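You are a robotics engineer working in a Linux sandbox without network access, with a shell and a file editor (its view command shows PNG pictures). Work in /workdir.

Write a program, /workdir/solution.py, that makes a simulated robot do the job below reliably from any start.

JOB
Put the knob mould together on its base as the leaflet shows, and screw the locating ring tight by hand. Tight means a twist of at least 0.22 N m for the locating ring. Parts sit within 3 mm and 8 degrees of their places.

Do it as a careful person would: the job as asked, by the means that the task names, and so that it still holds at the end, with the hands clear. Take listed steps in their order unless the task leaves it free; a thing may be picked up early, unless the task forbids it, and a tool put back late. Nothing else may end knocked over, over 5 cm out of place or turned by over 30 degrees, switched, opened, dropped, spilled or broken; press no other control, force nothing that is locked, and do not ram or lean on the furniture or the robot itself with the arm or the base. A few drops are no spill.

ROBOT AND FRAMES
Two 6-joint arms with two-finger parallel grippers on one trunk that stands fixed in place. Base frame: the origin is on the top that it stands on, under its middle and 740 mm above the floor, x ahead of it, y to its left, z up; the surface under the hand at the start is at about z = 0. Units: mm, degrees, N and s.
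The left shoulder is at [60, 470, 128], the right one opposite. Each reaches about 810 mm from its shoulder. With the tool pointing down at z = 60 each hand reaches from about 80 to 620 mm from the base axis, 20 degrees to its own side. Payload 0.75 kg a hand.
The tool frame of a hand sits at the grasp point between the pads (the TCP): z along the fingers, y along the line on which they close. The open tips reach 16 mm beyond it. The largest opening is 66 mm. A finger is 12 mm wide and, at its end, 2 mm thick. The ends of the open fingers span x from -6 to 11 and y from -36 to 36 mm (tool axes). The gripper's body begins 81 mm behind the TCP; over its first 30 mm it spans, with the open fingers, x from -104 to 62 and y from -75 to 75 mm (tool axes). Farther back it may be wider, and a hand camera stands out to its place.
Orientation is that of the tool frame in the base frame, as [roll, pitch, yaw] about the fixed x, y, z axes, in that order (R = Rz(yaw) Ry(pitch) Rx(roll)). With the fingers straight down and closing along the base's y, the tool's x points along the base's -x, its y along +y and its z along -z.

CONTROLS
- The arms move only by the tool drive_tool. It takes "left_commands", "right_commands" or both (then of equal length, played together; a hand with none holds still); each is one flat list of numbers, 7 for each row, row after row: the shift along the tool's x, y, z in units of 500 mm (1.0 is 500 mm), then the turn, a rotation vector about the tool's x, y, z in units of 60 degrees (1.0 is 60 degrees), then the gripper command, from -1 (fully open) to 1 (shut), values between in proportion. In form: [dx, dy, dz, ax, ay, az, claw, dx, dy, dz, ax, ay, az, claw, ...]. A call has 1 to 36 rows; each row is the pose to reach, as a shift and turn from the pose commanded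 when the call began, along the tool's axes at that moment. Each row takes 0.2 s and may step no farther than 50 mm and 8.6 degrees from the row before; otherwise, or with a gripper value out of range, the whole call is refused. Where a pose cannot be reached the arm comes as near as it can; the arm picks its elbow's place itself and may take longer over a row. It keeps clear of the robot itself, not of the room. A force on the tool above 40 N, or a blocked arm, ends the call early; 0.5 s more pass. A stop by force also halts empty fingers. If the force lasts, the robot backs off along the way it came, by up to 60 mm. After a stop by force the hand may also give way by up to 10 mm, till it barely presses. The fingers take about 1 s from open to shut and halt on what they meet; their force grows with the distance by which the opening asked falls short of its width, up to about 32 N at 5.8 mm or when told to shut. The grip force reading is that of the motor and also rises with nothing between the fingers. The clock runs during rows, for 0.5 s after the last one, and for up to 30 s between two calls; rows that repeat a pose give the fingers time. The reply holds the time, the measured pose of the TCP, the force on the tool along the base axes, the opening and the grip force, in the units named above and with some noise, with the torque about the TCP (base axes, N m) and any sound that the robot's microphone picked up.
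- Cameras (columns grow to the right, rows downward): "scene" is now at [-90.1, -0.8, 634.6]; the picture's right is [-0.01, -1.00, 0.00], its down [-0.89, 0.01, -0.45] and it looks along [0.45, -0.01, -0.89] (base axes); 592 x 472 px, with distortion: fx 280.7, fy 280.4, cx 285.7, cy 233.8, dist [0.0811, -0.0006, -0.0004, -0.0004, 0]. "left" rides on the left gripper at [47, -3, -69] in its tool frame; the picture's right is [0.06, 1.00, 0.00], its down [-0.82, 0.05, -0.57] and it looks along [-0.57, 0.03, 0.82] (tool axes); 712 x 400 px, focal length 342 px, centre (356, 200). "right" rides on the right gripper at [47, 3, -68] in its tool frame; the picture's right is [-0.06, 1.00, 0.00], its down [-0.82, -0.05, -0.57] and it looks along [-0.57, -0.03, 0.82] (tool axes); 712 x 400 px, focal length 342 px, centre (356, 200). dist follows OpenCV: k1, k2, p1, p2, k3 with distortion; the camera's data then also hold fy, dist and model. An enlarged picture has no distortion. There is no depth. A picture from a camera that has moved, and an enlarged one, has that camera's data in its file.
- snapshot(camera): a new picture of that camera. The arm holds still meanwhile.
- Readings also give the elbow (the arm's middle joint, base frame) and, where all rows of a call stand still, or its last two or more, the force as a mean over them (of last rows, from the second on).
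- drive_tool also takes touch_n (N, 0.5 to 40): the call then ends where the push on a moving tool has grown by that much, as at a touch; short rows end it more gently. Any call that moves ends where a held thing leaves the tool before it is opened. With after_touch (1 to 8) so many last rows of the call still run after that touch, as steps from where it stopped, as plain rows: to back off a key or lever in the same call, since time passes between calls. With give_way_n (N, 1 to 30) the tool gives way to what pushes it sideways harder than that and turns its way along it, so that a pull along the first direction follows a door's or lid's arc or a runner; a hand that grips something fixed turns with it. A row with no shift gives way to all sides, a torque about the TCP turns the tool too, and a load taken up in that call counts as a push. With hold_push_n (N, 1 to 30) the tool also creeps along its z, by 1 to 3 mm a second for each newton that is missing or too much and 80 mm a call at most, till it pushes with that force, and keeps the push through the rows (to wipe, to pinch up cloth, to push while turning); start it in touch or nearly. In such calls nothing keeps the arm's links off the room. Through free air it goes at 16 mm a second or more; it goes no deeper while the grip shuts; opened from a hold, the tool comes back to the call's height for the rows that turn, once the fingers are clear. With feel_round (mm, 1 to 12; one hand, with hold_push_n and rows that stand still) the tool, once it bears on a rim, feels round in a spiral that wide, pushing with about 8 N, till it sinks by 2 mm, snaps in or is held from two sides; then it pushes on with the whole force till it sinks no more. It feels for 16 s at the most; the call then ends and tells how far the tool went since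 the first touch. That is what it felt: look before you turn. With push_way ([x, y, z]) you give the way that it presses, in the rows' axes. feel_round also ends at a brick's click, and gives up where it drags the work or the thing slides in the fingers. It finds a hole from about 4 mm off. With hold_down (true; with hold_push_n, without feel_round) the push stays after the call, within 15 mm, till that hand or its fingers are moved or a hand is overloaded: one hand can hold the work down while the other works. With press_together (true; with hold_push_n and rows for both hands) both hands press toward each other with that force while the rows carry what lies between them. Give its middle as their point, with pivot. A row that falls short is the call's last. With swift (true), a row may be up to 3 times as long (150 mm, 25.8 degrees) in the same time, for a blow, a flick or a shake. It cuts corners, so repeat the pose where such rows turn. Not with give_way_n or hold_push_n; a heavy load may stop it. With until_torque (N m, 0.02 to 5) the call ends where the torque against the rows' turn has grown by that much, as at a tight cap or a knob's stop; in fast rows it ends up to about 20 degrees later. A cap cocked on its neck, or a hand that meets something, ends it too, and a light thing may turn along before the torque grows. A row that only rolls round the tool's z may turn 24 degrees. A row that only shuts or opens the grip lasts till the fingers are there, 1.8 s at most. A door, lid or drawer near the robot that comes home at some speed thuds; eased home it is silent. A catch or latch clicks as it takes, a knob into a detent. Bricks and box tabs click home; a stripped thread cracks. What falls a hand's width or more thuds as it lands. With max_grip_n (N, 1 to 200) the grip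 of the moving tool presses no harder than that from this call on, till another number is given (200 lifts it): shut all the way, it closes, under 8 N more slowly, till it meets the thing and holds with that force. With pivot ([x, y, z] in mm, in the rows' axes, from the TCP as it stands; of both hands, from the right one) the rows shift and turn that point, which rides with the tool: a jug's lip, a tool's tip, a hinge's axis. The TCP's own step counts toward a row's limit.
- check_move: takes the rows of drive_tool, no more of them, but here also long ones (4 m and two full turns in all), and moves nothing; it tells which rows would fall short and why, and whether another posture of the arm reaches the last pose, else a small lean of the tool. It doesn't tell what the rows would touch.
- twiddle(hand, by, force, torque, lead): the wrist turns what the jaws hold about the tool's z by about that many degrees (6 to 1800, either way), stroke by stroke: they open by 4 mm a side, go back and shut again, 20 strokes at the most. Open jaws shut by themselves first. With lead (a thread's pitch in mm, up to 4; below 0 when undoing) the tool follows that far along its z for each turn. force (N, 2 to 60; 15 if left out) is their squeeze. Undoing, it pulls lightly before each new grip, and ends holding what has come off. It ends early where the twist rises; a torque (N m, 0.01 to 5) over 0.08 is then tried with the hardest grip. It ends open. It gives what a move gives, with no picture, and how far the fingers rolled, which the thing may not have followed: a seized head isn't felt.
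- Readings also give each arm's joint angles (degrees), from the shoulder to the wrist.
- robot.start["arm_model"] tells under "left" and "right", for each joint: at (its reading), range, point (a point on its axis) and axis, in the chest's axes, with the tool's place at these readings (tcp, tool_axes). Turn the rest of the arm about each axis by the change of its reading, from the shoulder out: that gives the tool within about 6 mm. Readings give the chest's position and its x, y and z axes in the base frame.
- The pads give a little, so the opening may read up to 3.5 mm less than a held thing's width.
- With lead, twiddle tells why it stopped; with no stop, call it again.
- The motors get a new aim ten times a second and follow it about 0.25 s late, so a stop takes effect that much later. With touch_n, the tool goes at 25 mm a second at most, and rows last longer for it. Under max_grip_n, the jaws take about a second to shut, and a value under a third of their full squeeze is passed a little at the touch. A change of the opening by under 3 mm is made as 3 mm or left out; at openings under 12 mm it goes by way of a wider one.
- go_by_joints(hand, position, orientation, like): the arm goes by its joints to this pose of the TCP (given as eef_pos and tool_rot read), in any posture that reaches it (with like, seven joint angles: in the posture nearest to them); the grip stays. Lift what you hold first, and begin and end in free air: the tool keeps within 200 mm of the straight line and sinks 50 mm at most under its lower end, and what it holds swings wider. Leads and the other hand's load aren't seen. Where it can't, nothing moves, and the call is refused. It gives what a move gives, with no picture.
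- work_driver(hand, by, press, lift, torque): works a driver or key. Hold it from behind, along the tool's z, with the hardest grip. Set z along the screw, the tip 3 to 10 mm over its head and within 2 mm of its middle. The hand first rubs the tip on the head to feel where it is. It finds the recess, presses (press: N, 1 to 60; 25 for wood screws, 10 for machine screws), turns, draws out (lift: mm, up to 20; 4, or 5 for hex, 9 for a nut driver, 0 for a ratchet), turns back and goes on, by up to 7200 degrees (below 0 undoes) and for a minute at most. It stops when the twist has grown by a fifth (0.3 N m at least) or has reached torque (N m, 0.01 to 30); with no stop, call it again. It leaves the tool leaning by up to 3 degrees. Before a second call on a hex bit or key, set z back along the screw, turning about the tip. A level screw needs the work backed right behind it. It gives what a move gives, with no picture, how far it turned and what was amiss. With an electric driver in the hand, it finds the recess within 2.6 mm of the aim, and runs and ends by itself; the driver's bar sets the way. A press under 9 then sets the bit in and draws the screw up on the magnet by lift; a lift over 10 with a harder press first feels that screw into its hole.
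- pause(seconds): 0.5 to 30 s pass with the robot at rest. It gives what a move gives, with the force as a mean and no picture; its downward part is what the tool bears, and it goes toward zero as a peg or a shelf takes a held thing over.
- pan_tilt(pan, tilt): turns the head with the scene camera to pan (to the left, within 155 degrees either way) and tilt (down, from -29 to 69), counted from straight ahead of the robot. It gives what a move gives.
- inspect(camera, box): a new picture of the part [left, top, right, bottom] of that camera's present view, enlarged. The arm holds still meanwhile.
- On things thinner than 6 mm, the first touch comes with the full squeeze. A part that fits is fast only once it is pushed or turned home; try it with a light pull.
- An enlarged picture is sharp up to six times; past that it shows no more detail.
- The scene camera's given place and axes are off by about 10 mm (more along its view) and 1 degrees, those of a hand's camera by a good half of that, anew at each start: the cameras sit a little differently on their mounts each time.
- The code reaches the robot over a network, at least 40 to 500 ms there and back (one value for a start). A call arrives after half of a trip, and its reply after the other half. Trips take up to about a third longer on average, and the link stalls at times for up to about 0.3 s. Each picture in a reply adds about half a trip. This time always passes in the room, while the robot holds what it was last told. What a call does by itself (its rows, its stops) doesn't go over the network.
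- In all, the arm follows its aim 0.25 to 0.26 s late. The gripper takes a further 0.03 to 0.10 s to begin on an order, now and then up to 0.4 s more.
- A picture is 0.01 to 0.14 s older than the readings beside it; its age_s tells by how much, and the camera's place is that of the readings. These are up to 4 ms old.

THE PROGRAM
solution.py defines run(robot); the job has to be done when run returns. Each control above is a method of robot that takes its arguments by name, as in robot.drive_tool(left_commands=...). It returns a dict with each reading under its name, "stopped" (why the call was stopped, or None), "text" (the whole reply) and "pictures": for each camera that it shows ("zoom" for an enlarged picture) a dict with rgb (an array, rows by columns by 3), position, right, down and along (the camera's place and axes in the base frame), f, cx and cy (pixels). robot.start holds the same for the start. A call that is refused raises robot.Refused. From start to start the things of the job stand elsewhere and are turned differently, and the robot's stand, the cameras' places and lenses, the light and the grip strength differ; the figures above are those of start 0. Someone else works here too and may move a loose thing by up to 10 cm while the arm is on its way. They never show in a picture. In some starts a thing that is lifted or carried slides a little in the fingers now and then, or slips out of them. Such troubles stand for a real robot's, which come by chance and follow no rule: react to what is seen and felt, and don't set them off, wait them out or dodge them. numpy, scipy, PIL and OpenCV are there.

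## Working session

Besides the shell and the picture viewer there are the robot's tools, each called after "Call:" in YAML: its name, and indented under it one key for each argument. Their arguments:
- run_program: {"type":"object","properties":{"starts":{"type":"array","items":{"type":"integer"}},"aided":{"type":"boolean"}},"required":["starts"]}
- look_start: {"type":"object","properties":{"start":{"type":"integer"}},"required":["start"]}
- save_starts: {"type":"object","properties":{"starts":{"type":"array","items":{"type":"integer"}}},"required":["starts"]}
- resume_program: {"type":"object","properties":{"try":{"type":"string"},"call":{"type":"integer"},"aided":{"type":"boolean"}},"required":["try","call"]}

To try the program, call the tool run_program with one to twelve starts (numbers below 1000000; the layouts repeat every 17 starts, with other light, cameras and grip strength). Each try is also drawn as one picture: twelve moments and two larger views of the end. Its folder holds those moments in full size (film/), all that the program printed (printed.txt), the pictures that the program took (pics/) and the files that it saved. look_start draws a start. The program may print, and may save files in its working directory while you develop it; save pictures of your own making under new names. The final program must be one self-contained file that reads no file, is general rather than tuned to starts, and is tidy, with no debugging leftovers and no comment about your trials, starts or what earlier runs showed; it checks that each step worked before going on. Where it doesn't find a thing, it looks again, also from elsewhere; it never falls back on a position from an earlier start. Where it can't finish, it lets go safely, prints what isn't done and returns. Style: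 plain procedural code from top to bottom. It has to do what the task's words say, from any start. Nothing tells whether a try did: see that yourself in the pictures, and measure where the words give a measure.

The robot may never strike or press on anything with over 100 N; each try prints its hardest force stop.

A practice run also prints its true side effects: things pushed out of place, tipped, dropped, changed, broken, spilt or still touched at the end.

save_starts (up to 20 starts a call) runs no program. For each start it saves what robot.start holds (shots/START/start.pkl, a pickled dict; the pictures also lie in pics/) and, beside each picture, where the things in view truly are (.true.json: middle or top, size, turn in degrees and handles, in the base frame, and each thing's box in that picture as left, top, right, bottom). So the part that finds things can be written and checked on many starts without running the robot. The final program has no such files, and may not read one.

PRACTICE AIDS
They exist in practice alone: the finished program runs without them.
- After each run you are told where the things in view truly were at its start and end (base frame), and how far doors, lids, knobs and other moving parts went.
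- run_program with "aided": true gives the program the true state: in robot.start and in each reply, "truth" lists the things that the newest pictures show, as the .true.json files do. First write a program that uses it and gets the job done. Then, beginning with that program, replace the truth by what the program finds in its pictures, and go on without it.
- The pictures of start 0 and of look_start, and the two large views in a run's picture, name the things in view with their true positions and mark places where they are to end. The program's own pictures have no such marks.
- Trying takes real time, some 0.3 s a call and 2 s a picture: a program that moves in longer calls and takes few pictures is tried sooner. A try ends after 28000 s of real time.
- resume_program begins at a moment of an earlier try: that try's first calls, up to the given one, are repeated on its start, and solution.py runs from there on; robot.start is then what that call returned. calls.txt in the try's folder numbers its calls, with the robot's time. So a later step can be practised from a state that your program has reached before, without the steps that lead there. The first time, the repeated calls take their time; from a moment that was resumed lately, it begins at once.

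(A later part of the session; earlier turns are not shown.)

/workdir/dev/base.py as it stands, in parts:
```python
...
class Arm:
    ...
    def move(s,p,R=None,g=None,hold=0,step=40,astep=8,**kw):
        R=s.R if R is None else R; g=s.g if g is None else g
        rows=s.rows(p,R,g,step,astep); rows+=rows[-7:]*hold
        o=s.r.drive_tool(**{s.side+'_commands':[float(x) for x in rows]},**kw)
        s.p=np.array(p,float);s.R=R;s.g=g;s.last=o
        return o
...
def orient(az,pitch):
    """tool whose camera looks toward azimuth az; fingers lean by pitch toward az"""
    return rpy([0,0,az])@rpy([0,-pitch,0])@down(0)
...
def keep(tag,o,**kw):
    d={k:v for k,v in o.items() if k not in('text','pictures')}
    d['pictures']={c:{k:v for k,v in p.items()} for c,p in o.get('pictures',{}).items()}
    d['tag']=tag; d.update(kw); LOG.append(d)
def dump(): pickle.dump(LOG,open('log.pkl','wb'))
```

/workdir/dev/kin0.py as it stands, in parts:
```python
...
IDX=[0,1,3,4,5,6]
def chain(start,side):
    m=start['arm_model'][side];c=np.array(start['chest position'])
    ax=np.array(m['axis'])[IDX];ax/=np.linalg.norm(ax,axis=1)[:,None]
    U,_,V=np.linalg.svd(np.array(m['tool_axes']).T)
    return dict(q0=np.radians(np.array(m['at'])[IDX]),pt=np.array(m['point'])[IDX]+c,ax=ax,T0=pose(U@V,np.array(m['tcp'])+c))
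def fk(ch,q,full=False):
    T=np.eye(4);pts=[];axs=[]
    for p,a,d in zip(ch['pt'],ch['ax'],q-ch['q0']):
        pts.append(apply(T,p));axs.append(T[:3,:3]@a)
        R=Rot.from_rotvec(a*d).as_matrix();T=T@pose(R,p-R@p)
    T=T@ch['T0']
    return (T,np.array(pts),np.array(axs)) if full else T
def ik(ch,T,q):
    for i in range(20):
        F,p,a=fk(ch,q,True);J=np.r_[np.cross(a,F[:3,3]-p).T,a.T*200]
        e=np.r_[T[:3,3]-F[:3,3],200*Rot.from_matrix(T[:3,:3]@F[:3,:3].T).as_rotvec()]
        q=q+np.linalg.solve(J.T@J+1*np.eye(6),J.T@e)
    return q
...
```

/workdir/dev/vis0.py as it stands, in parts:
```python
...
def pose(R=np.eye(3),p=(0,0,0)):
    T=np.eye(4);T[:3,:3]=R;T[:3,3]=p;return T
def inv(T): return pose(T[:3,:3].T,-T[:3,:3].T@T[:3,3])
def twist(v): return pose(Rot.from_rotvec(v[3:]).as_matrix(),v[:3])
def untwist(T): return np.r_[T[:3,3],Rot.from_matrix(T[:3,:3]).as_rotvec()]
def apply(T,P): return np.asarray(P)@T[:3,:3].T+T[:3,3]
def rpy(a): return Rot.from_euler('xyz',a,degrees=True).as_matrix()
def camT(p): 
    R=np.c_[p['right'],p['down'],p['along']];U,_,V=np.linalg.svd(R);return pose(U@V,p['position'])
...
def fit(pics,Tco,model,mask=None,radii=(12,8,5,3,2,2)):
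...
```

```bash
cd /workdir; cat $(ls -d runs/* | tail -1)/printed.txt
```

```text
['clock: 1.9', 'left_eef_pos: [301.7, 99.8, 143.2]', 'left_tool_rot: [179.7, -2.7, 130.5]', 'left_ft_force: [6.5, -10.7, 1.5]', 'left_ft_torque: [0.2, 0.15, 0.0]', 'left_width: 66.0']
go 1.9 q [-0.19  2.59 -0.61  0.05  0.73  0.29] c-q [ 0.19 -2.59  0.61 -0.05 -0.73 -0.29] F [6.5, -10.7, 1.5] [  1.7  -0.2 -16.8]
pause 4.6 q [-0.06  2.36 -0.08 -0.07  0.35  0.25] c-q [ 0.06 -2.36  0.08  0.07 -0.35 -0.25] F [6.0, -9.5, 0.6] [  0.6   0.3 -17.7]
pause 7.4 q [-0.04  2.24  0.03 -0.08  0.26  0.27] c-q [ 0.04 -2.24 -0.03  0.08 -0.26 -0.27] F [4.9, -8.2, 0.7] [  0.4   0.4 -17.4]
pause 10.2 q [ 0.01  2.21 -0.   -0.08  0.32  0.21] c-q [-0.01 -2.21  0.    0.08 -0.32 -0.21] F [4.3, -7.7, -0.1] [  0.1   0.3 -17. ]
 2.0 11.2 q [ 0.86  0.25 -1.39  1.57  2.12  1.52] c-q [ 0.34 -2.25 -0.61  0.43 -0.12  0.48] F [-0.1, 0.0, -4.8] [-11.   -5.2   5.4]
     12.9 q [ 0.94  0.2  -1.7   1.66  2.36  1.6 ] c-q [ 0.26 -2.2  -0.3   0.34 -0.36  0.4 ] F [0.1, -0.1, -4.7] [-11.6  -6.    7.4]
 2.5 13.9 q [ 1.3  -0.04 -2.18  2.25  2.86  2.33] c-q [ 0.2  -2.46 -0.32  0.25 -0.36  0.17] F [0.0, 0.8, -5.0] [-15.7  -8.5  11.8]
     15.7 q [ 1.34 -0.14 -2.22  2.21  2.8   2.37] c-q [ 0.16 -2.36 -0.28  0.29 -0.3   0.13] F [1.4, -0.8, -4.4] [-15.7  -8.8  12.8]
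 3.0 16.6 q [ 1.63 -0.71 -2.45  2.76  3.2   2.64] c-q [ 0.17 -2.29 -0.55  0.24 -0.2   0.36] F [3.0, -3.0, -2.3] [-19.7 -10.1  18.5]
     18.4 q [ 1.66 -0.89 -2.55  2.7   3.17  2.67] c-q [ 0.14 -2.11 -0.45  0.3  -0.17  0.33] F [3.7, -3.4, -1.3] [-19.6 -10.4  20.3]
 2.5 19.4 q [ 1.61 -0.98 -2.46  2.6   2.58  2.6 ] c-q [-0.11 -1.52 -0.04 -0.1  -0.08 -0.1 ] F [3.6, -6.4, 2.0] [-18.1 -11.4  20.5]
     21.2 q [ 1.54 -0.99 -2.48  2.6   2.62  2.53] c-q [-0.04 -1.51 -0.02 -0.1  -0.12 -0.03] F [1.9, -3.0, 0.0] [-17.7 -11.1  20.7]
 2.0 22.2 q [ 1.28 -1.02 -2.34  2.18  2.39  2.3 ] c-q [-0.08 -0.98  0.34 -0.18 -0.39 -0.3 ] F [-2.1, 1.7, -0.9] [-14.6  -9.5  20.2]
     24.0 q [ 1.23 -1.02 -2.32  2.18  2.38  2.25] c-q [-0.03 -0.98  0.32 -0.18 -0.38 -0.25] F [-2.0, 0.7, 0.2] [-14.3  -9.3  20.1]
 1.5 24.9 q [ 1.02 -1.   -1.44  1.65  1.28  1.54] c-q [-0.12 -0.5  -0.06 -0.15  0.22 -0.04] F [1.4, -3.6, 4.2] [-11.1  -7.8  15.3]
     26.7 q [ 0.96 -0.94 -1.43  1.67  1.31  1.48] c-q [-0.06 -0.56 -0.07 -0.17  0.19  0.02] F [0.0, -2.3, 2.9] [-10.8  -7.5  14.8]
 1.0 27.7 q [ 0.63 -0.6  -1.31  1.02  1.26  1.33] c-q [-0.03 -0.4   0.31 -0.02 -0.26 -0.33] F [0.0, -0.4, 4.2] [-6.8 -5.  11.5]
     29.5 q [ 0.6  -0.4  -1.3   0.95  1.26  1.3 ] c-q [ 0.   -0.6   0.3   0.05 -0.26 -0.3 ] F [-1.3, 1.9, 1.4] [-6.3 -4.8  9.9]
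 0.5 30.4 q [ 0.27 -0.37 -0.48  0.67  0.57  0.49] c-q [ 0.03 -0.13 -0.02 -0.17 -0.07  0.01] F [0.7, -0.7, 3.8] [-3.8 -2.2  5.4]
     32.2 q [ 0.27 -0.42 -0.22  0.67  0.35  0.49] c-q [ 0.03 -0.08 -0.28 -0.17  0.15  0.01] F [0.8, -0.7, 4.4] [-4.  -1.9  4.4]
 0.0 33.2 q [-0.1   0.33 -0.22  0.06  0.38 -0.2 ] c-q [ 0.1  -0.33  0.22 -0.06 -0.38  0.2 ] F [-1.6, -0.5, 1.8] [ 0.3  0.5 -1.4]
     35.0 q [-0.09  0.4  -0.21  0.07  0.4  -0.2 ] c-q [ 0.09 -0.4   0.21 -0.07 -0.4   0.2 ] F [-1.3, -0.5, 2.1] [ 0.2  0.5 -2. ]
-0.5 36.0 q [-0.28  0.76  0.26 -0.33 -0.38 -0.24] c-q [-0.02 -0.26  0.24 -0.17 -0.12 -0.26] F [-0.3, -1.5, 5.0] [ 3.1  1.3 -7.2]
     37.7 q [-0.33  0.84  0.36 -0.32 -0.45 -0.29] c-q [ 0.03 -0.34  0.14 -0.18 -0.05 -0.21] F [-0.6, -1.9, 3.6] [ 3.3  1.6 -8.3]
 0.0 38.7 q [-0.19  0.83  0.07 -0.27  0.25 -0.16] c-q [ 0.19 -0.83 -0.07  0.27 -0.25  0.16] F [-3.9, 7.4, -3.1] [ 1.6  1.9 -6.7]
     40.5 q [-0.11  0.84  0.06 -0.27  0.23 -0.07] c-q [ 0.11 -0.84 -0.06  0.27 -0.23  0.07] F [-0.1, 1.1, 0.2] [ 1.1  1.5 -6.8]
 0.5 41.4 q [ 0.21  0.83 -0.14 -0.05  0.53  0.32] c-q [ 0.09 -1.33 -0.36  0.55 -0.03  0.18] F [-2.8, 6.5, -4.7] [-1.7 -0.1 -5.6]
     43.2 q [ 0.2   0.9  -0.32  0.27  0.7   0.56] c-q [ 0.1  -1.4  -0.18  0.23 -0.2  -0.06] F [-3.3, 5.1, -3.6] [-2.4 -0.8 -5.2]
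 1.0 44.2 q [ 0.38  0.85 -0.51  0.8   1.07  0.69] c-q [ 0.22 -1.85 -0.49  0.2  -0.07  0.31] F [-1.8, 1.9, -4.0] [-5.4 -2.1 -3.8]
     46.0 q [ 0.53  0.85 -0.69  0.79  1.14  0.84] c-q [ 0.07 -1.85 -0.31  0.21 -0.14  0.16] F [-2.1, 2.0, -3.4] [-6.1 -3.1 -2.9]
 1.5 46.9 q [ 0.74  0.8  -1.1   1.2   1.53  1.42] c-q [ 0.16 -2.3  -0.4   0.3  -0.03  0.08] F [-0.2, 0.5, -5.2] [-8.5 -5.  -0.4]
     48.7 q [ 0.75  0.77 -1.22  1.39  1.56  1.41] c-q [ 0.15 -2.27 -0.28  0.11 -0.06  0.09] F [1.4, -1.9, -3.6] [-8.9 -5.7  0.5]
 2.0 49.7 q [ 0.86  0.46 -1.39  1.87  1.86  1.48] c-q [ 0.34 -2.46 -0.61  0.13  0.14  0.52] F [0.4, 0.4, -5.1] [-11.3  -6.6   3.8]
     51.5 q [ 0.89  0.35 -1.48  1.96  1.94  1.51] c-q [ 0.31 -2.35 -0.52  0.04  0.06  0.49] F [1.2, -1.3, -4.7] [-11.8  -6.9   5.1]
-1 66.0 0.1
-0.5 50.0 0.2
0 33.0 0.1
0.5 15.9 0.1
0.8 6.0 0.0
1 0.0 25.7

go 71.0 q [-0.18  0.17  0.74 -0.04  0.54  0.42] c-q [ 0.18 -0.17 -0.74  0.04 -0.54 -0.42] F [-4.9, -10.3, -2.2] [-0.7 -5.  -5.2]
pause 73.8 q [-0.08  0.26  0.7  -0.11  0.2   0.43] c-q [ 0.08 -0.26 -0.7   0.11 -0.2  -0.43] F [-3.9, -7.9, -0.8] [-0.6 -3.5 -5.7]
pause 76.6 q [-0.05  0.32  0.56 -0.14  0.19  0.36] c-q [ 0.05 -0.32 -0.56  0.14 -0.19 -0.36] F [-3.6, -7.6, -1.2] [-0.4 -2.9 -5.4]
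pause 79.4 q [-0.03  0.35  0.51 -0.16  0.11  0.39] c-q [ 0.03 -0.35 -0.51  0.16 -0.11 -0.39] F [-3.0, -6.4, -0.4] [-0.3 -2.4 -5.4]
 2.0 80.3 q [ 1.25 -0.03 -0.02  1.55  1.07  2.02] c-q [-0.05 -1.97 -1.98  0.45  0.93 -0.02] F [-1.5, 0.0, -6.4] [-15.4   3.2   0.5]
     82.1 q [ 1.29 -0.13 -0.12  1.62  1.14  1.96] c-q [-0.09 -1.87 -1.88  0.38  0.86  0.04] F [0.7, -0.6, -4.9] [-15.9   3.5   1.8]
 1.0 83.1 q [ 0.94 -0.12 -0.25  1.06  0.81  1.25] c-q [-0.34 -0.88 -0.75 -0.06  0.19 -0.25] F [2.7, 7.4, 3.4] [-10.9   3.1   2.3]
     84.9 q [ 0.95 -0.08 -0.24  0.94  0.68  1.27] c-q [-0.35 -0.92 -0.76  0.06  0.32 -0.27] F [2.0, 5.0, 3.6] [-10.4   3.3   1.9]
 0.0 85.8 q [ 0.22  0.06  0.27  0.17 -0.07  0.11] c-q [-0.22 -0.06 -0.27 -0.17  0.07 -0.11] F [0.0, 3.0, 5.9] [-2.5  0.3 -1.9]
     87.6 q [ 0.17  0.02  0.56  0.07 -0.29  0.06] c-q [-0.17 -0.02 -0.56 -0.07  0.29 -0.06] F [0.7, 2.1, 5.0] [-2.  -0.4 -3.1]
-1.0 88.6 q [-0.37  1.22  0.95 -0.71 -0.77 -0.79] c-q [-0.23 -0.22  0.05 -0.29 -0.23 -0.21] F [0.6, 2.4, 4.9] [  4.5  -3.  -14.6]
     90.4 q [-0.42  1.27  1.15 -0.69 -0.93 -0.84] c-q [-0.18 -0.27 -0.15 -0.31 -0.07 -0.16] F [-0.2, 2.0, 5.2] [  4.7  -3.4 -16.1]
 0.0 91.3 q [ 0.    1.33  1.05 -0.24 -0.47  0.02] c-q [-0.   -1.33 -1.05  0.24  0.47 -0.02] F [-3.6, -6.9, -4.8] [ -0.2  -2.3 -16. ]
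     93.1 q [ 0.01  1.32  0.91 -0.15 -0.34  0.02] c-q [-0.01 -1.32 -0.91  0.15  0.34 -0.02] F [-2.6, -5.8, -3.9] [ -0.5  -2.  -15.2]
 1.0 94.1 q [0.51 1.31 0.05 0.96 0.67 0.82] c-q [ 0.09 -2.31 -1.05  0.04  0.33  0.18] F [-0.3, -2.9, -5.7] [ -7.5   1.5 -10.6]
     95.9 q [ 0.52  1.29 -0.12  0.93  0.75  0.83] c-q [ 0.08 -2.29 -0.88  0.07  0.25  0.17] F [0.3, -0.7, -5.3] [-7.3  1.8 -9.6]
 2.0 96.8 q [ 0.99  0.39 -0.99  1.96  1.61  1.75] c-q [ 0.21 -2.39 -1.01  0.04  0.39  0.25] F [-1.0, -1.6, -6.8] [-13.9   5.    2.2]
     98.6 q [ 1.01  0.31 -1.11  2.03  1.69  1.77] c-q [ 0.19 -2.31 -0.89 -0.03  0.31  0.23] F [1.0, -1.2, -6.5] [-14.2   5.3   3.5]
-1 66.0 0.0
-0.5 50.0 0.0
0 33.0 0.0
0.5 15.9 0.1
0.8 6.0 0.0
1 0.0 24.6
```

```bash
cd /workdir; cp runs/004_start0/log.pkl dev/fing0.pkl; cat dev/vis0.py dev/kin0.py dev/base.py | grep -v "^from vis0" > solution.py; cat >> solution.py <<'E'
def run(robot):
    np.set_printoptions(precision=2,suppress=True,linewidth=170)
    keep('start',robot.start)
    for side,p in (('left',[250,70,130]),):
        A=Arm(robot,side);ch=chain(robot.start,side)
        az=-60
        o=robot.go_by_joints(hand=side,position=p,orientation=[180,0,180+az])
        A.p=np.array(p,float);A.R=orient(az,0)
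        q=np.radians(np.array(o[side+'_joint angles'])[IDX]);qc0=ik(ch,pose(A.R,A.p),q)
        robot.pause(seconds=3)
        for j,amp in ((2,1.5),(4,1.5),(0,0.9),(1,2.4),(3,1.2),(5,1.2)):
            u=np.r_[np.linspace(0,1,7)[1:],np.linspace(1,-1,13)[1:],np.linspace(-1,0,7)[1:]]*amp
            for k,s in enumerate(u):
                qc=qc0.copy();qc[j]+=np.radians(s);T=fk(ch,qc)
                o=A.move(T[:3,3],T[:3,:3],hold=2)
                if k%2==1: o['pictures']=robot.snapshot(camera=side)['pictures']
                keep('j',o,side=side,qc=qc,qc0=qc0,j=j)
    dump()
E
```

```text
(no output)
```

Call:
run_program:
  starts: [0]

```text
start 0: the program ran to its end; ended at 233 s after 218 calls; force stops 0; side effects: none; picture: runs/005_start0/film.png
truly, at the start (base frame, mm): ejector plate middle [193.0, 216.0, 7.0], turned 9.0 degrees; core plate middle [106.0, 329.0, 9.0], turned -161.0 degrees; cavity plate middle [382.0, 236.0, 14.0], turned -90.0 degrees; ejector pin middle [305.0, -155.0, 34.0], turned -90.0 degrees; guide pillar middle [305.0, -305.0, 37.0], turned -90.0 degrees; return spring middle [385.0, -171.0, 10.0], turned 83.0 degrees; core insert middle [233.0, 149.0, 10.0], turned -77.0 degrees; ejector pin middle [305.0, -205.0, 34.0], turned -90.0 degrees; guide pillar middle [305.0, -355.0, 37.0], turned -90.0 degrees; return spring middle [245.0, -460.0, 10.0], turned -128.0 degrees; core insert middle [323.0, -69.0, 10.0], turned -75.0 degrees; sprue bush middle [138.0, -226.0, 18.0], turned -146.0 degrees; locating ring middle [384.0, -82.0, 10.0], turned -32.0 degrees; mould base middle [240.0, 10.0, 24.0], turned -90.0 degrees; mould leaflet middle [553.0, -38.0, 133.0], turned -98.0 degrees
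truly, at the end (base frame, mm): ejector plate middle [193.0, 216.0, 7.0], turned 9.0 degrees; core plate middle [106.0, 329.0, 9.0], turned -161.0 degrees; cavity plate middle [382.0, 236.0, 14.0], turned -90.0 degrees; ejector pin middle [305.0, -155.0, 34.0], turned -90.0 degrees; guide pillar middle [305.0, -305.0, 37.0], turned -90.0 degrees; return spring middle [385.0, -171.0, 10.0], turned 83.0 degrees; core insert middle [233.0, 149.0, 10.0], turned -77.0 degrees; ejector pin middle [305.0, -205.0, 34.0], turned -90.0 degrees; guide pillar middle [305.0, -355.0, 37.0], turned -90.0 degrees; return spring middle [245.0, -460.0, 10.0], turned -128.0 degrees; core insert middle [323.0, -69.0, 10.0], turned -75.0 degrees; sprue bush middle [138.0, -226.0, 18.0], turned -146.0 degrees; locating ring middle [384.0, -82.0, 10.0], turned -32.0 degrees; mould base middle [240.0, 10.0, 24.0], turned -90.0 degrees; mould leaflet middle [553.0, -38.0, 133.0], turned -98.0 degrees
```

```bash
cd /workdir; cat > dev/t4.py <<'E'
import pickle,sys,glob
sys.path.insert(0,'/workdir/dev')
from kin0 import *
np.set_printoptions(precision=2,suppress=True,linewidth=190,formatter={'float':'{:5.2f}'.format})
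L=pickle.load(open(sorted(glob.glob('/workdir/runs/*'))[-1]+'/log.pkl','rb'))
res,M=pickle.load(open('/tmp/res2.pkl','rb'))
ch=chain(L[0],'left')
base=[('solid',-45,45,-100,100,0,14),('box',-27,27,48,80,14,48),('box',-27,27,-80,-48,14,48),('rim',0,64,48,7.3),('rim',0,-64,48,7.3),('cyl',0,0,5,14,32),('rim',0,0,34,3),('line',[44.5,-98,13.5],[44.5,98,13.5])]
W=pose(p=[240,10,0]);C0=None
mount=inv(pose(rpy(L[0]['left_tool_rot']),L[0]['left_eef_pos']))@camT(L[0]['pictures']['left'])
off=np.radians([-1.72,-0.81,0.45,3.99,0.59,1.33]);mt=mount@twist(np.r_[-1.97,3.83,-2.72,np.radians([0.17,-0.36,0.12])])
for d in L[1:]:
    T=pose(rpy(d['left_tool_rot']),d['left_eef_pos']);q=ik(ch,T,d['qc']);j=d['j']
    s=''
    if d['pictures']:
        pic=d['pictures']['left'];T0=inv(fk(ch,q+off)@mt)@W
        Tf,qq,n=fit([pic],T0,base,M['left'],radii=(6,4,3,2,2));qt=ik(ch,W@inv(Tf)@inv(mt),q)-off
        s='true-read %s'%np.degrees(qt-q)
    if d['pictures'] or j in(2,4): print(j,'c %5.2f'%np.degrees(d['qc']-d['qc0'])[j],'q',np.degrees(q-d['qc0']),'jr %5.2f'%(np.array(d['left_joint angles'])[IDX]-np.degrees(d['qc0']))[j],s)
E
python3 dev/t4.py
```

```text
2 c  0.25 q [-0.21  2.08  0.46  0.09 -0.15 -0.03] jr  0.38 
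2 c  0.50 q [-0.19  2.05  0.75  0.10 -0.31 -0.02] jr  0.68 true-read [ 0.20 -0.02  0.04 -0.27 -0.06  0.21]
2 c  0.75 q [-0.09  2.04  0.80 -0.08 -0.12  0.22] jr  0.78 
2 c  1.00 q [-0.06  1.99  1.10 -0.15 -0.07  0.27] jr  1.08 true-read [ 0.16 -0.05  0.14 -0.17 -0.23  0.08]
2 c  1.25 q [-0.04  1.93  1.30 -0.15  0.10 -0.12] jr  1.18 
2 c  1.50 q [-0.10  1.95  1.44 -0.14  0.03 -0.18] jr  1.38 true-read [ 0.38 -0.22  0.29 -0.46 -0.33  0.34]
2 c  1.25 q [-0.15  1.93  1.46 -0.05  0.03 -0.34] jr  1.38 
2 c  1.00 q [-0.14  1.93  1.40 -0.05  0.09 -0.34] jr  1.38 true-read [ 0.41 -0.25  0.33 -0.54 -0.37  0.43]
2 c  0.75 q [-0.10  1.76  1.45 -0.05  0.10 -0.29] jr  1.38 
2 c  0.50 q [-0.10  1.77  1.24 -0.07  0.11 -0.29] jr  1.18 true-read [ 0.30 -0.09  0.11 -0.42 -0.24  0.31]
2 c  0.25 q [-0.10  1.75  0.89 -0.10  0.08 -0.28] jr  0.78 
2 c  0.00 q [-0.09  1.74  0.81 -0.11  0.07 -0.27] jr  0.68 true-read [ 0.06  0.01 -0.03  0.02  0.00 -0.02]
2 c -0.25 q [-0.08  1.67  0.40 -0.04  0.13 -0.28] jr  0.28 
2 c -0.50 q [-0.06  1.65  0.32 -0.05  0.04 -0.25] jr  0.18 true-read [-0.06  0.10 -0.11  0.13  0.08 -0.15]
2 c -0.75 q [-0.08  1.65 -0.07 -0.07  0.13 -0.27] jr -0.12 
2 c -1.00 q [-0.11  1.57 -0.04  0.01 -0.02 -0.31] jr -0.12 true-read [ 0.12  0.04 -0.03 -0.12 -0.02  0.10]
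2 c -1.25 q [-0.07  1.58 -0.52 -0.02  0.04 -0.27] jr -0.62 
2 c -1.50 q [-0.10  1.53 -0.62 -0.03 -0.00 -0.29] jr -0.72 true-read [ 0.10 -0.00  0.08 -0.07 -0.17  0.08]
2 c -1.25 q [-0.10  1.46 -0.39 -0.04 -0.26 -0.30] jr -0.52 
2 c -1.00 q [-0.08  1.42 -0.22 -0.13 -0.29 -0.15] jr -0.32 true-read [ 0.02  0.10 -0.10 -0.01  0.05 -0.12]
2 c -0.75 q [-0.06  1.42 -0.25 -0.12 -0.06 -0.13] jr -0.32 
2 c -0.50 q [-0.08  1.38  0.04 -0.10 -0.11 -0.16] jr -0.12 true-read [ 0.18 -0.02  0.07 -0.23 -0.13  0.12]
2 c -0.25 q [-0.08  1.37  0.15 -0.09 -0.10 -0.17] jr  0.08 
2 c  0.00 q [-0.05  1.38  0.63 -0.17 -0.29 -0.12] jr  0.58 true-read [-0.17  0.17 -0.19  0.36  0.18 -0.34]
4 c  0.25 q [-0.08  1.33  0.73 -0.07 -0.34 -0.17] jr -0.32 
4 c  0.50 q [-0.04  1.27  0.74 -0.13  0.20 -0.11] jr  0.18 true-read [ 0.03  0.08 -0.06  0.01 -0.02 -0.08]
4 c  0.75 q [-0.02  1.23  0.78 -0.13  0.20 -0.09] jr  0.28 
4 c  1.00 q [-0.04  1.22  0.86 -0.09  0.64 -0.12] jr  0.78 true-read [-0.00  0.14 -0.18  0.07  0.15 -0.13]
4 c  1.25 q [-0.02  1.20  0.84 -0.09  0.67 -0.11] jr  0.78 
4 c  1.50 q [ 0.03  1.22  0.82 -0.14  1.28 -0.05] jr  1.28 true-read [ 0.06  0.01 -0.01 -0.07 -0.07 -0.06]
4 c  1.25 q [ 0.04  1.16  0.85 -0.16  1.21 -0.13] jr  1.28 
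4 c  1.00 q [-0.02  1.18  0.79 -0.08  0.94 -0.21] jr  0.98 true-read [ 0.12  0.03 -0.00 -0.11 -0.03  0.11]
4 c  0.75 q [-0.02  1.17  0.77 -0.08  0.98 -0.21] jr  0.98 
4 c  0.50 q [ 0.01  1.10  0.84 -0.10  0.67 -0.17] jr  0.78 true-read [ 0.12  0.07 -0.08 -0.10  0.02  0.10]
4 c  0.25 q [ 0.03  1.11  0.75 -0.12  0.56 -0.15] jr  0.58 
4 c  0.00 q [ 0.03  1.15  0.63 -0.14  0.34 -0.14] jr  0.28 true-read [ 0.17 -0.08  0.16 -0.19 -0.22  0.16]
4 c -0.25 q [ 0.06  1.09  0.71 -0.17 -0.09 -0.11] jr -0.02 
4 c -0.50 q [ 0.04  1.09  0.69 -0.20 -0.46 -0.11] jr -0.42 true-read [ 0.10 -0.01  0.02 -0.04 -0.05  0.05]
4 c -0.75 q [ 0.07  1.08  0.58 -0.21 -0.44 -0.08] jr -0.42 
4 c -1.00 q [ 0.06  1.06  0.56 -0.16 -1.00 -0.10] jr -0.92 true-read [ 0.11  0.00  0.03 -0.14 -0.06  0.07]
4 c -1.25 q [ 0.06  1.09  0.47 -0.16 -0.94 -0.10] jr -0.92 
4 c -1.50 q [-0.02  1.00  0.58  0.02 -1.28 -0.23] jr -1.22 true-read [ 0.07  0.08 -0.09 -0.01  0.03  0.00]
4 c -1.25 q [-0.06  1.05  0.48  0.13 -1.24 -0.29] jr -1.22 
4 c -1.00 q [-0.03  1.02  0.51  0.04 -1.03 -0.24] jr -1.02 true-read [ 0.12  0.01  0.00 -0.08 -0.08  0.08]
4 c -0.75 q [-0.02  1.01  0.51  0.04 -1.02 -0.23] jr -0.92 
4 c -0.50 q [-0.02  0.98  0.67  0.05 -1.05 -0.23] jr -0.92 true-read [-0.06  0.13 -0.12  0.17  0.11 -0.16]
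4 c -0.25 q [-0.04  0.96  0.75  0.06 -0.91 -0.25] jr -0.82 
4 c  0.00 q [-0.02  0.99  0.70  0.08 -0.69 -0.24] jr -0.62 true-read [ 0.12 -0.03  0.09 -0.16 -0.11  0.09]
0 c  0.30 q [ 0.16  0.97  0.73  0.11 -0.41 -0.07] jr  0.22 true-read [ 0.20 -0.06  0.10 -0.24 -0.19  0.18]
0 c  0.60 q [ 0.26  0.93  0.72  0.13 -0.06 -0.17] jr  0.32 true-read [ 0.11  0.06 -0.04 -0.10 -0.03  0.08]
0 c  0.90 q [ 0.84  0.97  0.57  0.04  0.17  0.13] jr  0.82 true-read [ 0.06  0.00  0.04 -0.02 -0.09 -0.03]
0 c  0.60 q [ 0.77  0.98  0.49  0.03  0.13  0.07] jr  0.72 true-read [ 0.10 -0.04  0.05 -0.10 -0.10  0.08]
0 c  0.30 q [ 0.36  0.89  0.55  0.12  0.06 -0.16] jr  0.42 true-read [ 0.27 -0.03  0.09 -0.33 -0.17  0.22]
0 c  0.00 q [ 0.01  0.88  0.60  0.12  0.02 -0.21] jr  0.02 true-read [ 0.16 -0.01  0.04 -0.24 -0.08  0.15]
0 c -0.30 q [-0.20  0.94  0.69 -0.09 -0.21  0.01] jr -0.18 true-read [-0.10  0.08 -0.06  0.22  0.05 -0.24]
0 c -0.60 q [-0.57  0.88  0.77  0.01 -0.25 -0.07] jr -0.58 true-read [ 0.09 -0.01  0.09 -0.09 -0.14  0.05]
0 c -0.90 q [-0.74  0.84  0.84  0.01 -0.27 -0.05] jr -0.68 true-read [-0.05  0.09 -0.10  0.12  0.03 -0.17]
0 c -0.60 q [-0.76  0.82  0.73  0.00 -0.25 -0.06] jr -0.78 true-read [-0.18  0.21 -0.21  0.35  0.20 -0.33]
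0 c -0.30 q [-0.44  0.83  0.67  0.02 -0.00 -0.04] jr -0.38 true-read [ 0.05  0.04 -0.02  0.00 -0.02 -0.06]
0 c  0.00 q [-0.16  0.84  0.43  0.01  0.14 -0.06] jr -0.18 true-read [ 0.20 -0.07  0.14 -0.25 -0.20  0.23]
1 c  0.80 q [-0.09  0.93  0.48 -0.10 -0.10  0.13] jr  1.00 true-read [ 0.14  0.04 -0.02 -0.11 -0.03  0.10]
1 c  1.60 q [-0.08  1.57  0.43 -0.05 -0.19  0.13] jr  1.60 true-read [-0.08  0.19 -0.19  0.20  0.17 -0.21]
1 c  2.40 q [-0.07  2.60  0.45 -0.06 -0.13  0.14] jr  2.60 true-read [ 0.24 -0.02  0.06 -0.28 -0.17  0.21]
1 c  1.60 q [-0.05  2.61  0.43 -0.04  0.08  0.15] jr  2.70 true-read [ 0.10  0.07 -0.02 -0.05 -0.06  0.04]
1 c  0.80 q [-0.01  2.58  0.56 -0.05 -0.13  0.19] jr  2.60 true-read [ 0.14  0.04 -0.03 -0.13 -0.07  0.10]
1 c  0.00 q [ 0.00  2.21  0.46 -0.07  0.14  0.21] jr  2.20 true-read [ 0.12 -0.06 -0.00 -0.09 -0.16  0.09]
1 c -0.80 q [-0.01  1.43  0.45 -0.04  0.03  0.20] jr  1.50 true-read [ 0.22 -0.03  0.07 -0.25 -0.15  0.20]
1 c -1.60 q [ 0.07  0.47  0.51 -0.12  0.03  0.29] jr  0.50 true-read [ 0.30 -0.14  0.18 -0.41 -0.32  0.30]
1 c -2.40 q [ 0.04 -0.24  0.38 -0.08  0.06  0.26] jr -0.20 true-read [ 0.08 -0.00  0.04 -0.06 -0.11  0.02]
1 c -1.60 q [ 0.03 -0.29  0.38 -0.09  0.02  0.25] jr -0.30 true-read [-0.07  0.07 -0.04  0.17 -0.01 -0.14]
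1 c -0.80 q [ 0.03 -0.36  0.56 -0.09 -0.09  0.25] jr -0.30 true-read [-0.00  0.11 -0.12  0.07  0.10 -0.04]
1 c  0.00 q [-0.01  0.02  0.54 -0.07 -0.15  0.21] jr  0.10 true-read [ 0.17 -0.01  0.04 -0.18 -0.08  0.18]
3 c  0.40 q [ 0.05  0.14  0.49 -0.05 -0.03  0.26] jr  0.00 true-read [ 0.00  0.04 -0.01  0.03 -0.08 -0.05]
3 c  0.80 q [ 0.09  0.19  0.47  0.78 -0.02  0.22] jr  0.70 true-read [ 0.21 -0.06  0.18 -0.28 -0.23  0.15]
3 c  1.20 q [ 0.10  0.19  0.52  0.78 -0.07  0.23] jr  0.70 true-read [ 0.17  0.00  0.08 -0.20 -0.11  0.09]
3 c  0.80 q [ 0.12  0.28  0.55  0.79 -0.09  0.25] jr  0.80 true-read [ 0.08  0.00  0.01 -0.09 -0.00  0.00]
3 c  0.40 q [ 0.08  0.33  0.53  0.59 -0.00  0.25] jr  0.60 true-read [ 0.21 -0.13  0.22 -0.24 -0.28  0.16]
3 c  0.00 q [-0.01  0.36  0.58 -0.03 -0.03  0.20] jr  0.00 true-read [ 0.16 -0.10  0.14 -0.20 -0.20  0.10]
3 c -0.40 q [-0.00  0.37  0.62 -0.03 -0.08 -0.10] jr  0.00 true-read [ 0.19 -0.09  0.11 -0.27 -0.17  0.20]
3 c -0.80 q [ 0.01  0.41  0.56 -0.64 -0.02  0.15] jr -0.60 true-read [-0.13  0.11 -0.09  0.22  0.05 -0.29]
3 c -1.20 q [-0.11  0.36  0.69 -1.16 -0.15  0.04] jr -1.20 true-read [-0.05  0.14 -0.15  0.14  0.10 -0.17]
3 c -0.80 q [-0.18  0.46  0.54 -0.85 -0.04 -0.09] jr -0.90 true-read [-0.00  0.10 -0.10  0.08  0.03 -0.12]
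3 c -0.40 q [-0.11  0.45  0.58 -0.65 -0.08 -0.07] jr -0.60 true-read [-0.03  0.12 -0.11  0.12  0.04 -0.13]
3 c  0.00 q [-0.12  0.54  0.54 -0.33 -0.05 -0.14] jr -0.40 true-read [ 0.12 -0.03  0.06 -0.13 -0.11  0.12]
5 c  0.40 q [-0.10  0.48  0.66 -0.12 -0.12  0.03] jr  0.07 true-read [ 0.10  0.06 -0.10 -0.10 -0.00  0.10]
5 c  0.80 q [-0.10  0.48  0.67 -0.11 -0.14  0.62] jr  0.57 true-read [ 0.11  0.07 -0.10 -0.11  0.01  0.01]
5 c  1.20 q [-0.10  0.54  0.66 -0.09 -0.08  1.02] jr  1.07 true-read [ 0.08  0.04 -0.06 -0.06 -0.04  0.03]
5 c  0.80 q [-0.08  0.59  0.57 -0.10 -0.04  0.84] jr  0.97 true-read [ 0.18 -0.03  0.08 -0.20 -0.16  0.18]
5 c  0.40 q [-0.06  0.62  0.55 -0.10 -0.06  0.86] jr  0.87 true-read [ 0.18 -0.04  0.11 -0.20 -0.17  0.11]
5 c  0.00 q [-0.05  0.62  0.58 -0.11 -0.08  0.38] jr  0.47 true-read [ 0.27 -0.09  0.17 -0.35 -0.22  0.31]
5 c -0.40 q [-0.05  0.59  0.66 -0.12 -0.14 -0.23] jr -0.23 true-read [ 0.06  0.06 -0.04 -0.00 -0.00 -0.03]
5 c -0.80 q [-0.03  0.60  0.63 -0.13 -0.12 -0.50] jr -0.43 true-read [ 0.10  0.04 -0.01 -0.08 -0.04  0.08]
5 c -1.20 q [-0.03  0.63  0.55 -0.13 -0.08 -0.80] jr -0.83 true-read [ 0.24 -0.06  0.14 -0.31 -0.18  0.15]
5 c -0.80 q [-0.01  0.64  0.62 -0.13 -0.05 -0.89] jr -0.83 true-read [ 0.13 -0.01  0.04 -0.16 -0.14  0.11]
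5 c -0.40 q [-0.00  0.65  0.61 -0.12 -0.05 -0.38] jr -0.43 true-read [ 0.15 -0.02  0.07 -0.20 -0.17  0.06]
5 c  0.00 q [ 0.06  0.62  0.62 -0.22 -0.12  0.10] jr  0.07 true-read [-0.05  0.14 -0.16  0.14  0.09 -0.20]
```

```bash
cd /workdir; cat > dev/t5.py <<'E'
import pickle,sys,glob
sys.path.insert(0,'/workdir/dev')
from kin0 import *
np.set_printoptions(precision=2,suppress=True,linewidth=190,formatter={'float':'{:5.2f}'.format})
L=pickle.load(open('/workdir/runs/005_start0/log.pkl','rb'))
res,M=pickle.load(open('/tmp/res2.pkl','rb'))
ch=chain(L[0],'left')
base=[('solid',-45,45,-100,100,0,14),('box',-27,27,48,80,14,48),('box',-27,27,-80,-48,14,48),('rim',0,64,48,7.3),('rim',0,-64,48,7.3),('cyl',0,0,5,14,32),('rim',0,0,34,3),('line',[44.5,-98,13.5],[44.5,98,13.5])]
W=pose(p=[240,10,0]);C0=None
mount=inv(pose(rpy(L[0]['left_tool_rot']),L[0]['left_eef_pos']))@camT(L[0]['pictures']['left'])
off=np.radians([-1.72,-0.81,0.45,3.99,0.59,1.33]);mt=mount@twist(np.r_[-1.97,3.83,-2.72,np.radians([0.17,-0.36,0.12])])
E={k:[] for k in 'ctjm'}
for d in L[1:]:
    if not d['pictures']: continue
    pic=d['pictures']['left']
    T=pose(rpy(d['left_tool_rot']),d['left_eef_pos'])
    qs=dict(t=ik(ch,T,d['qc']),c=ik(ch,camT(pic)@inv(mount),d['qc']),j=np.radians(d['left_joint angles'])[IDX])
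    T0=inv(fk(ch,qs['t']+off)@mt)@W
    Tf,qq,n=fit([pic],T0,base,M['left'],radii=(6,4,3,2,2))
    for k,q in qs.items():
        Tp=inv(fk(ch,q+off)@mt)@W
        E[k].append(np.r_[apply(Tf,[0,40,48])-apply(Tp,[0,40,48]),np.degrees(untwist(Tf@inv(Tp))[3:])])
    E['m'].append(untwist(inv(mount)@inv(T)@camT(pic))*[1,1,1,57,57,57])
for k in E: print(k,np.mean(E[k],0),np.std(E[k],0))
print(np.c_[np.array(E['c'])[:,:3],np.array(E['t'])[:,:3],np.array(E['j'])[:,:3],E['m']][::3])
E
python3 dev/t5.py
```

```text
c [ 0.13  0.13 -0.57  0.05  0.02 -0.09] [ 0.11  0.13  0.12  0.11  0.13  0.10]
t [ 0.38  0.02 -0.27  0.05 -0.03 -0.11] [ 0.13  0.18  0.12  0.12  0.14  0.10]
j [ 0.18  0.21 -0.23  0.06 -0.03 -0.12] [ 0.27  0.34  0.19  0.12  0.13  0.10]
m [-0.39  0.14 -0.33 -0.01  0.05  0.02] [ 0.19  0.19  0.19  0.04  0.03  0.03]
[[ 0.12  0.08 -0.61  0.27  0.14 -0.13  0.20  0.10 -0.09 -0.46  0.12 -0.51  0.04  0.12  0.01]
 [ 0.09  0.30 -0.70  0.57  0.14  0.11  0.29  0.37 -0.01 -0.70  0.15 -0.87 -0.05  0.10  0.02]
 [ 0.34  0.21 -0.72  0.24 -0.02 -0.21  0.02  0.63 -0.13  0.00  0.28 -0.52  0.01  0.05 -0.01]
 [ 0.23  0.11 -0.61  0.12  0.04 -0.33  0.36  0.11 -0.09 -0.03  0.25 -0.27  0.05  0.04  0.09]
 [ 0.16  0.26 -0.50  0.34 -0.02 -0.40  0.42  0.46 -0.23 -0.20  0.26 -0.11 -0.02  0.02  0.01]
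 [ 0.09  0.05 -0.25  0.38  0.18 -0.25  0.21 -0.04 -0.17 -0.61 -0.09 -0.06 -0.01  0.11 -0.01]
 [ 0.10  0.19 -0.56  0.60  0.04 -0.07  0.60  0.70 -0.19 -0.54  0.24 -0.50  0.01  0.03 -0.00]
 [ 0.20  0.19 -0.50  0.56 -0.09 -0.24  0.51  0.49  0.08 -0.33  0.28 -0.26 -0.01  0.01 -0.04]
 [ 0.09  0.07 -0.24  0.45 -0.10 -0.24 -0.10  0.07 -0.11 -0.57  0.17 -0.04 -0.02  0.08 -0.00]
 [ 0.34  0.13 -0.42  0.31 -0.09 -0.10  0.42 -0.25 -0.06 -0.05  0.25 -0.31  0.01  0.04 -0.02]
 [ 0.08  0.17 -0.47  0.35  0.13 -0.18  0.11  0.35 -0.38 -0.26  0.01 -0.30 -0.03 -0.00  0.02]
 [ 0.07  0.17 -0.33  0.30  0.19 -0.35  0.39  0.63 -0.51 -0.40  0.05 -0.01 -0.00  0.05  0.05]
 [ 0.22  0.12 -0.44  0.54  0.14 -0.27  0.42  0.19 -0.14 -0.46  0.20 -0.16  0.06  0.05  0.02]
 [ 0.32  0.24 -0.67  0.54  0.14 -0.52  0.23 -0.10  0.02 -0.42  0.15 -0.19 -0.01  0.08  0.03]
 [ 0.29  0.08 -0.63  0.55  0.00 -0.31  0.57 -0.06 -0.06 -0.52  0.10 -0.37 -0.02  0.09  0.04]
 [ 0.13  0.34 -0.58  0.37  0.01 -0.30  0.40  0.24 -0.21 -0.39  0.24 -0.33 -0.05  0.06  0.01]
 [ 0.10  0.01 -0.62  0.21 -0.08 -0.42  0.03  0.47 -0.21 -0.18  0.01 -0.23 -0.03  0.04 -0.04]
 [ 0.26  0.14 -0.28  0.21  0.22 -0.04  0.07  0.33 -0.12 -0.12 -0.02 -0.26  0.01  0.05  0.06]
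 [ 0.28  0.14 -0.38  0.19 -0.13 -0.12 -0.16 -0.33 -0.16 -0.01  0.22 -0.28 -0.02  0.05 -0.02]
 [ 0.01  0.05 -0.56  0.41 -0.09 -0.32  0.62  0.15 -0.14 -0.62  0.09 -0.32 -0.06  0.06  0.06]
 [ 0.23  0.29 -0.52  0.39 -0.35 -0.27  0.06 -0.09  0.02 -0.28  0.64 -0.27 -0.01  0.07 -0.02]
 [ 0.06 -0.18 -0.67  0.44 -0.00 -0.35  0.33  0.54 -0.37 -0.63 -0.23 -0.40 -0.05  0.09 -0.01]
 [ 0.00 -0.02 -0.75  0.45  0.12 -0.29 -0.24  0.04 -0.65 -0.63 -0.01 -0.49  0.00  0.05  0.06]
 [ 0.21  0.11 -0.48  0.25 -0.17 -0.39  0.33 -0.33 -0.13 -0.29  0.17 -0.15 -0.06  0.09  0.00]]
```

```bash
cd /workdir; cat dev/vis0.py dev/kin0.py dev/base.py | grep -v "^from vis0" > solution.py; cat >> solution.py <<'E'
def run(robot):
    np.set_printoptions(precision=2,suppress=True,linewidth=170,formatter={'float':'{:5.2f}'.format})
    side='left';p=[250,70,130]
    A=Arm(robot,side);ch=chain(robot.start,side);az=-60
    o=robot.go_by_joints(hand=side,position=p,orientation=[180,0,180+az])
    A.p=np.array(p,float);A.R=orient(az,0);T0=pose(A.R,A.p)
    q=np.radians(np.array(o[side+'_joint angles'])[IDX]);qc0=ik(ch,T0,q)
    def T_(o): return pose(rpy(o[side+'_tool_rot']),o[side+'_eef_pos'])
    tip=lambda T:apply(T,[0,0,45])
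    print('idle')
    for k in range(14):
        o=robot.pause(seconds=0.5 if k<8 else 5);print(o['clock'],np.degrees(ik(ch,T_(o),qc0)-qc0),tip(T_(o))-tip(T0))
    print('still rows')
    for k in range(8):
        o=A.move(A.p,hold=2);print(o['clock'],np.degrees(ik(ch,T_(o),qc0)-qc0),tip(T_(o))-tip(T0))
    rng=np.random.default_rng(0)
    def send(qs):
        rows=[]
        for qc in qs:
            T=fk(ch,qc);rows+=A.rows(T[:3,3],T[:3,:3],-1,n=1)
        o=robot.drive_tool(left_commands=[float(x) for x in rows]);A.p=T[:3,3];A.R=T[:3,:3];return o
    f=np.radians([0.35,1.2,0.7,0.5,0.5,0.5])
    sag=np.radians([0,-1.1,-0.3,0,0,0])
    for mode in('dither','dither2','int'):
        print(mode)
        for trial in range(4):
            G=pose(T0[:3,:3],T0[:3,3]+rng.uniform(-8,8,3));qg=ik(ch,G,qc0);qc=qg+sag;out=[]
            for it in range(5):
                if mode=='dither': o=send([qc+f*a*s for a,s in zip(np.linspace(2.5,0,12),[1,-1]*6)])
                elif mode=='dither2': o=send([qc+f*a*s for a,s in zip(np.linspace(2,0,16),[1,1,-1,-1]*4)])
                else: o=send([qc]*2)
                qm=ik(ch,T_(o),qg);out.append(tip(T_(o))-tip(G));qc=qc+0.7*(qg-qm)
            print(*out)
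E
```

```text
(no output)
```

Call:
run_program:
  starts: [0]

```text
start 0: the program crashed; ended at 58 s after 24 calls; force stops 0; side effects: none; picture: runs/006_start0/film.png
truly, at the start (base frame, mm): ejector plate middle [193.0, 216.0, 7.0], turned 9.0 degrees; core plate middle [106.0, 329.0, 9.0], turned -161.0 degrees; cavity plate middle [382.0, 236.0, 14.0], turned -90.0 degrees; ejector pin middle [305.0, -155.0, 34.0], turned -90.0 degrees; guide pillar middle [305.0, -305.0, 37.0], turned -90.0 degrees; return spring middle [385.0, -171.0, 10.0], turned 83.0 degrees; core insert middle [233.0, 149.0, 10.0], turned -77.0 degrees; ejector pin middle [305.0, -205.0, 34.0], turned -90.0 degrees; guide pillar middle [305.0, -355.0, 37.0], turned -90.0 degrees; return spring middle [245.0, -460.0, 10.0], turned -128.0 degrees; core insert middle [323.0, -69.0, 10.0], turned -75.0 degrees; sprue bush middle [138.0, -226.0, 18.0], turned -146.0 degrees; locating ring middle [384.0, -82.0, 10.0], turned -32.0 degrees; mould base middle [240.0, 10.0, 24.0], turned -90.0 degrees; mould leaflet middle [553.0, -38.0, 133.0], turned -98.0 degrees
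truly, at the end (base frame, mm): ejector plate middle [193.0, 216.0, 7.0], turned 9.0 degrees; core plate middle [106.0, 329.0, 9.0], turned -161.0 degrees; cavity plate middle [382.0, 236.0, 14.0], turned -90.0 degrees; ejector pin middle [305.0, -155.0, 34.0], turned -90.0 degrees; guide pillar middle [305.0, -305.0, 37.0], turned -90.0 degrees; return spring middle [385.0, -171.0, 10.0], turned 83.0 degrees; core insert middle [233.0, 149.0, 10.0], turned -77.0 degrees; ejector pin middle [305.0, -205.0, 34.0], turned -90.0 degrees; guide pillar middle [305.0, -355.0, 37.0], turned -90.0 degrees; return spring middle [245.0, -460.0, 10.0], turned -128.0 degrees; core insert middle [323.0, -69.0, 10.0], turned -75.0 degrees; sprue bush middle [138.0, -226.0, 18.0], turned -146.0 degrees; locating ring middle [384.0, -82.0, 10.0], turned -32.0 degrees; mould base middle [240.0, 10.0, 24.0], turned -90.0 degrees; mould leaflet middle [553.0, -38.0, 133.0], turned -98.0 degrees
idle
3.2 [-0.25  2.25  0.07  0.10  0.08  0.02] [ 0.22  3.17 -17.66]
4.5 [-0.25  2.22  0.09  0.10  0.09  0.03] [ 0.12  3.27 -17.56]
5.8 [-0.24  2.20  0.08  0.10  0.11  0.04] [ 0.02  3.27 -17.36]
7.0 [-0.22  2.16  0.12  0.10  0.11  0.06] [-0.18  3.37 -17.26]
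8.3 [-0.20  2.08  0.22  0.09 -0.01  0.07] [-0.24  3.30 -17.16]
9.6 [-0.19  2.07  0.21  0.09  0.02  0.08] [-0.34  3.30 -16.96]
10.9 [-0.18  2.05  0.20  0.09  0.05  0.09] [-0.44  3.30 -16.76]
12.1 [-0.17  2.03  0.19  0.09  0.08  0.01] [-0.54  3.30 -16.56]
17.9 [-0.15  1.89  0.24  0.07 -0.03  0.03] [-0.46  2.96 -15.77]
23.7 [-0.12  1.74  0.30  0.06 -0.03  0.07] [-0.72  3.00 -14.87]
29.5 [-0.09  1.64  0.31  0.06 -0.05  0.10] [-0.88  2.83 -14.18]
35.2 [-0.09  1.56  0.28  0.05 -0.05  0.10] [-0.74  2.66 -13.48]
41.0 [-0.07  1.47  0.28  0.04 -0.06  0.12] [-0.80  2.49 -12.78]
46.8 [-0.05  1.41  0.26  0.04  0.03  0.14] [-1.00  2.59 -12.18]
still rows
48.2 [-0.09  1.33  0.36  0.13 -0.10  0.08] [-1.03  2.49 -12.08]
49.5 [-0.09  1.33  0.35  0.13 -0.08  0.08] [-1.03  2.49 -11.98]
50.9 [-0.09  1.33  0.33  0.13 -0.06 -0.02] [-1.03  2.49 -11.88]
52.3 [-0.08  1.34  0.29  0.13 -0.04 -0.01] [-1.03  2.39 -11.78]
53.7 [-0.08  1.33  0.28  0.13 -0.02 -0.01] [-1.03  2.39 -11.68]
55.0 [-0.11  1.33  0.28  0.13 -0.02 -0.04] [-0.83  2.49 -11.68]
56.4 [-0.11  1.33  0.27  0.13 -0.00 -0.04] [-0.83  2.49 -11.58]
57.8 [-0.11  1.26  0.36  0.12 -0.12 -0.04] [-0.79  2.42 -11.48]
dither
Traceback (most recent call last):
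  File "solution.py", line 208, in run
    if mode=='dither': o=send([qc+f*a*s for a,s in zip(np.linspace(2.5,0,12),[1,-1]*6)])
                         ~~~~^^^^^^^^^^^^^^^^^^^^^^^^^^^^^^^^^^^^^^^^^^^^^^^^^^^^^^^^^^^
  File "solution.py", line 200, in send
    o=robot.drive_tool(left_commands=[float(x) for x in rows]);A.p=T[:3,3];A.R=T[:3,:3];return o
Refused: row 2 steps farther than a row can; nothing moved
```

```bash
cd /workdir; head -24 $(ls -d runs/* | tail -1)/printed.txt
```

```text
idle
3.2 [-0.25  2.25  0.07  0.10  0.08  0.02] [ 0.22  3.17 -17.66]
4.5 [-0.25  2.22  0.09  0.10  0.09  0.03] [ 0.12  3.27 -17.56]
5.8 [-0.24  2.20  0.08  0.10  0.11  0.04] [ 0.02  3.27 -17.36]
7.0 [-0.22  2.16  0.12  0.10  0.11  0.06] [-0.18  3.37 -17.26]
8.3 [-0.20  2.08  0.22  0.09 -0.01  0.07] [-0.24  3.30 -17.16]
9.6 [-0.19  2.07  0.21  0.09  0.02  0.08] [-0.34  3.30 -16.96]
10.9 [-0.18  2.05  0.20  0.09  0.05  0.09] [-0.44  3.30 -16.76]
12.1 [-0.17  2.03  0.19  0.09  0.08  0.01] [-0.54  3.30 -16.56]
17.9 [-0.15  1.89  0.24  0.07 -0.03  0.03] [-0.46  2.96 -15.77]
23.7 [-0.12  1.74  0.30  0.06 -0.03  0.07] [-0.72  3.00 -14.87]
29.5 [-0.09  1.64  0.31  0.06 -0.05  0.10] [-0.88  2.83 -14.18]
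35.2 [-0.09  1.56  0.28  0.05 -0.05  0.10] [-0.74  2.66 -13.48]
41.0 [-0.07  1.47  0.28  0.04 -0.06  0.12] [-0.80  2.49 -12.78]
46.8 [-0.05  1.41  0.26  0.04  0.03  0.14] [-1.00  2.59 -12.18]
still rows
48.2 [-0.09  1.33  0.36  0.13 -0.10  0.08] [-1.03  2.49 -12.08]
49.5 [-0.09  1.33  0.35  0.13 -0.08  0.08] [-1.03  2.49 -11.98]
50.9 [-0.09  1.33  0.33  0.13 -0.06 -0.02] [-1.03  2.49 -11.88]
52.3 [-0.08  1.34  0.29  0.13 -0.04 -0.01] [-1.03  2.39 -11.78]
53.7 [-0.08  1.33  0.28  0.13 -0.02 -0.01] [-1.03  2.39 -11.68]
55.0 [-0.11  1.33  0.28  0.13 -0.02 -0.04] [-0.83  2.49 -11.68]
56.4 [-0.11  1.33  0.27  0.13 -0.00 -0.04] [-0.83  2.49 -11.58]
57.8 [-0.11  1.26  0.36  0.12 -0.12 -0.04] [-0.79  2.42 -11.48]
```

```bash
cd /workdir; python3 - <<'E'
s=open('solution.py').read()
a=s.index("    print('idle')");b=s.index("    rng=np")
s=s[:a]+s[b:]
s=s.replace("np.linspace(2.5,0,12)","np.linspace(1.6,0,12)").replace("np.linspace(2,0,16)","np.linspace(1.5,0,16)")
s=s.replace("print(*out)","print(*out,np.degrees(qm-qg))")
open('solution.py','w').write(s)
E
```

```text
(no output)
```

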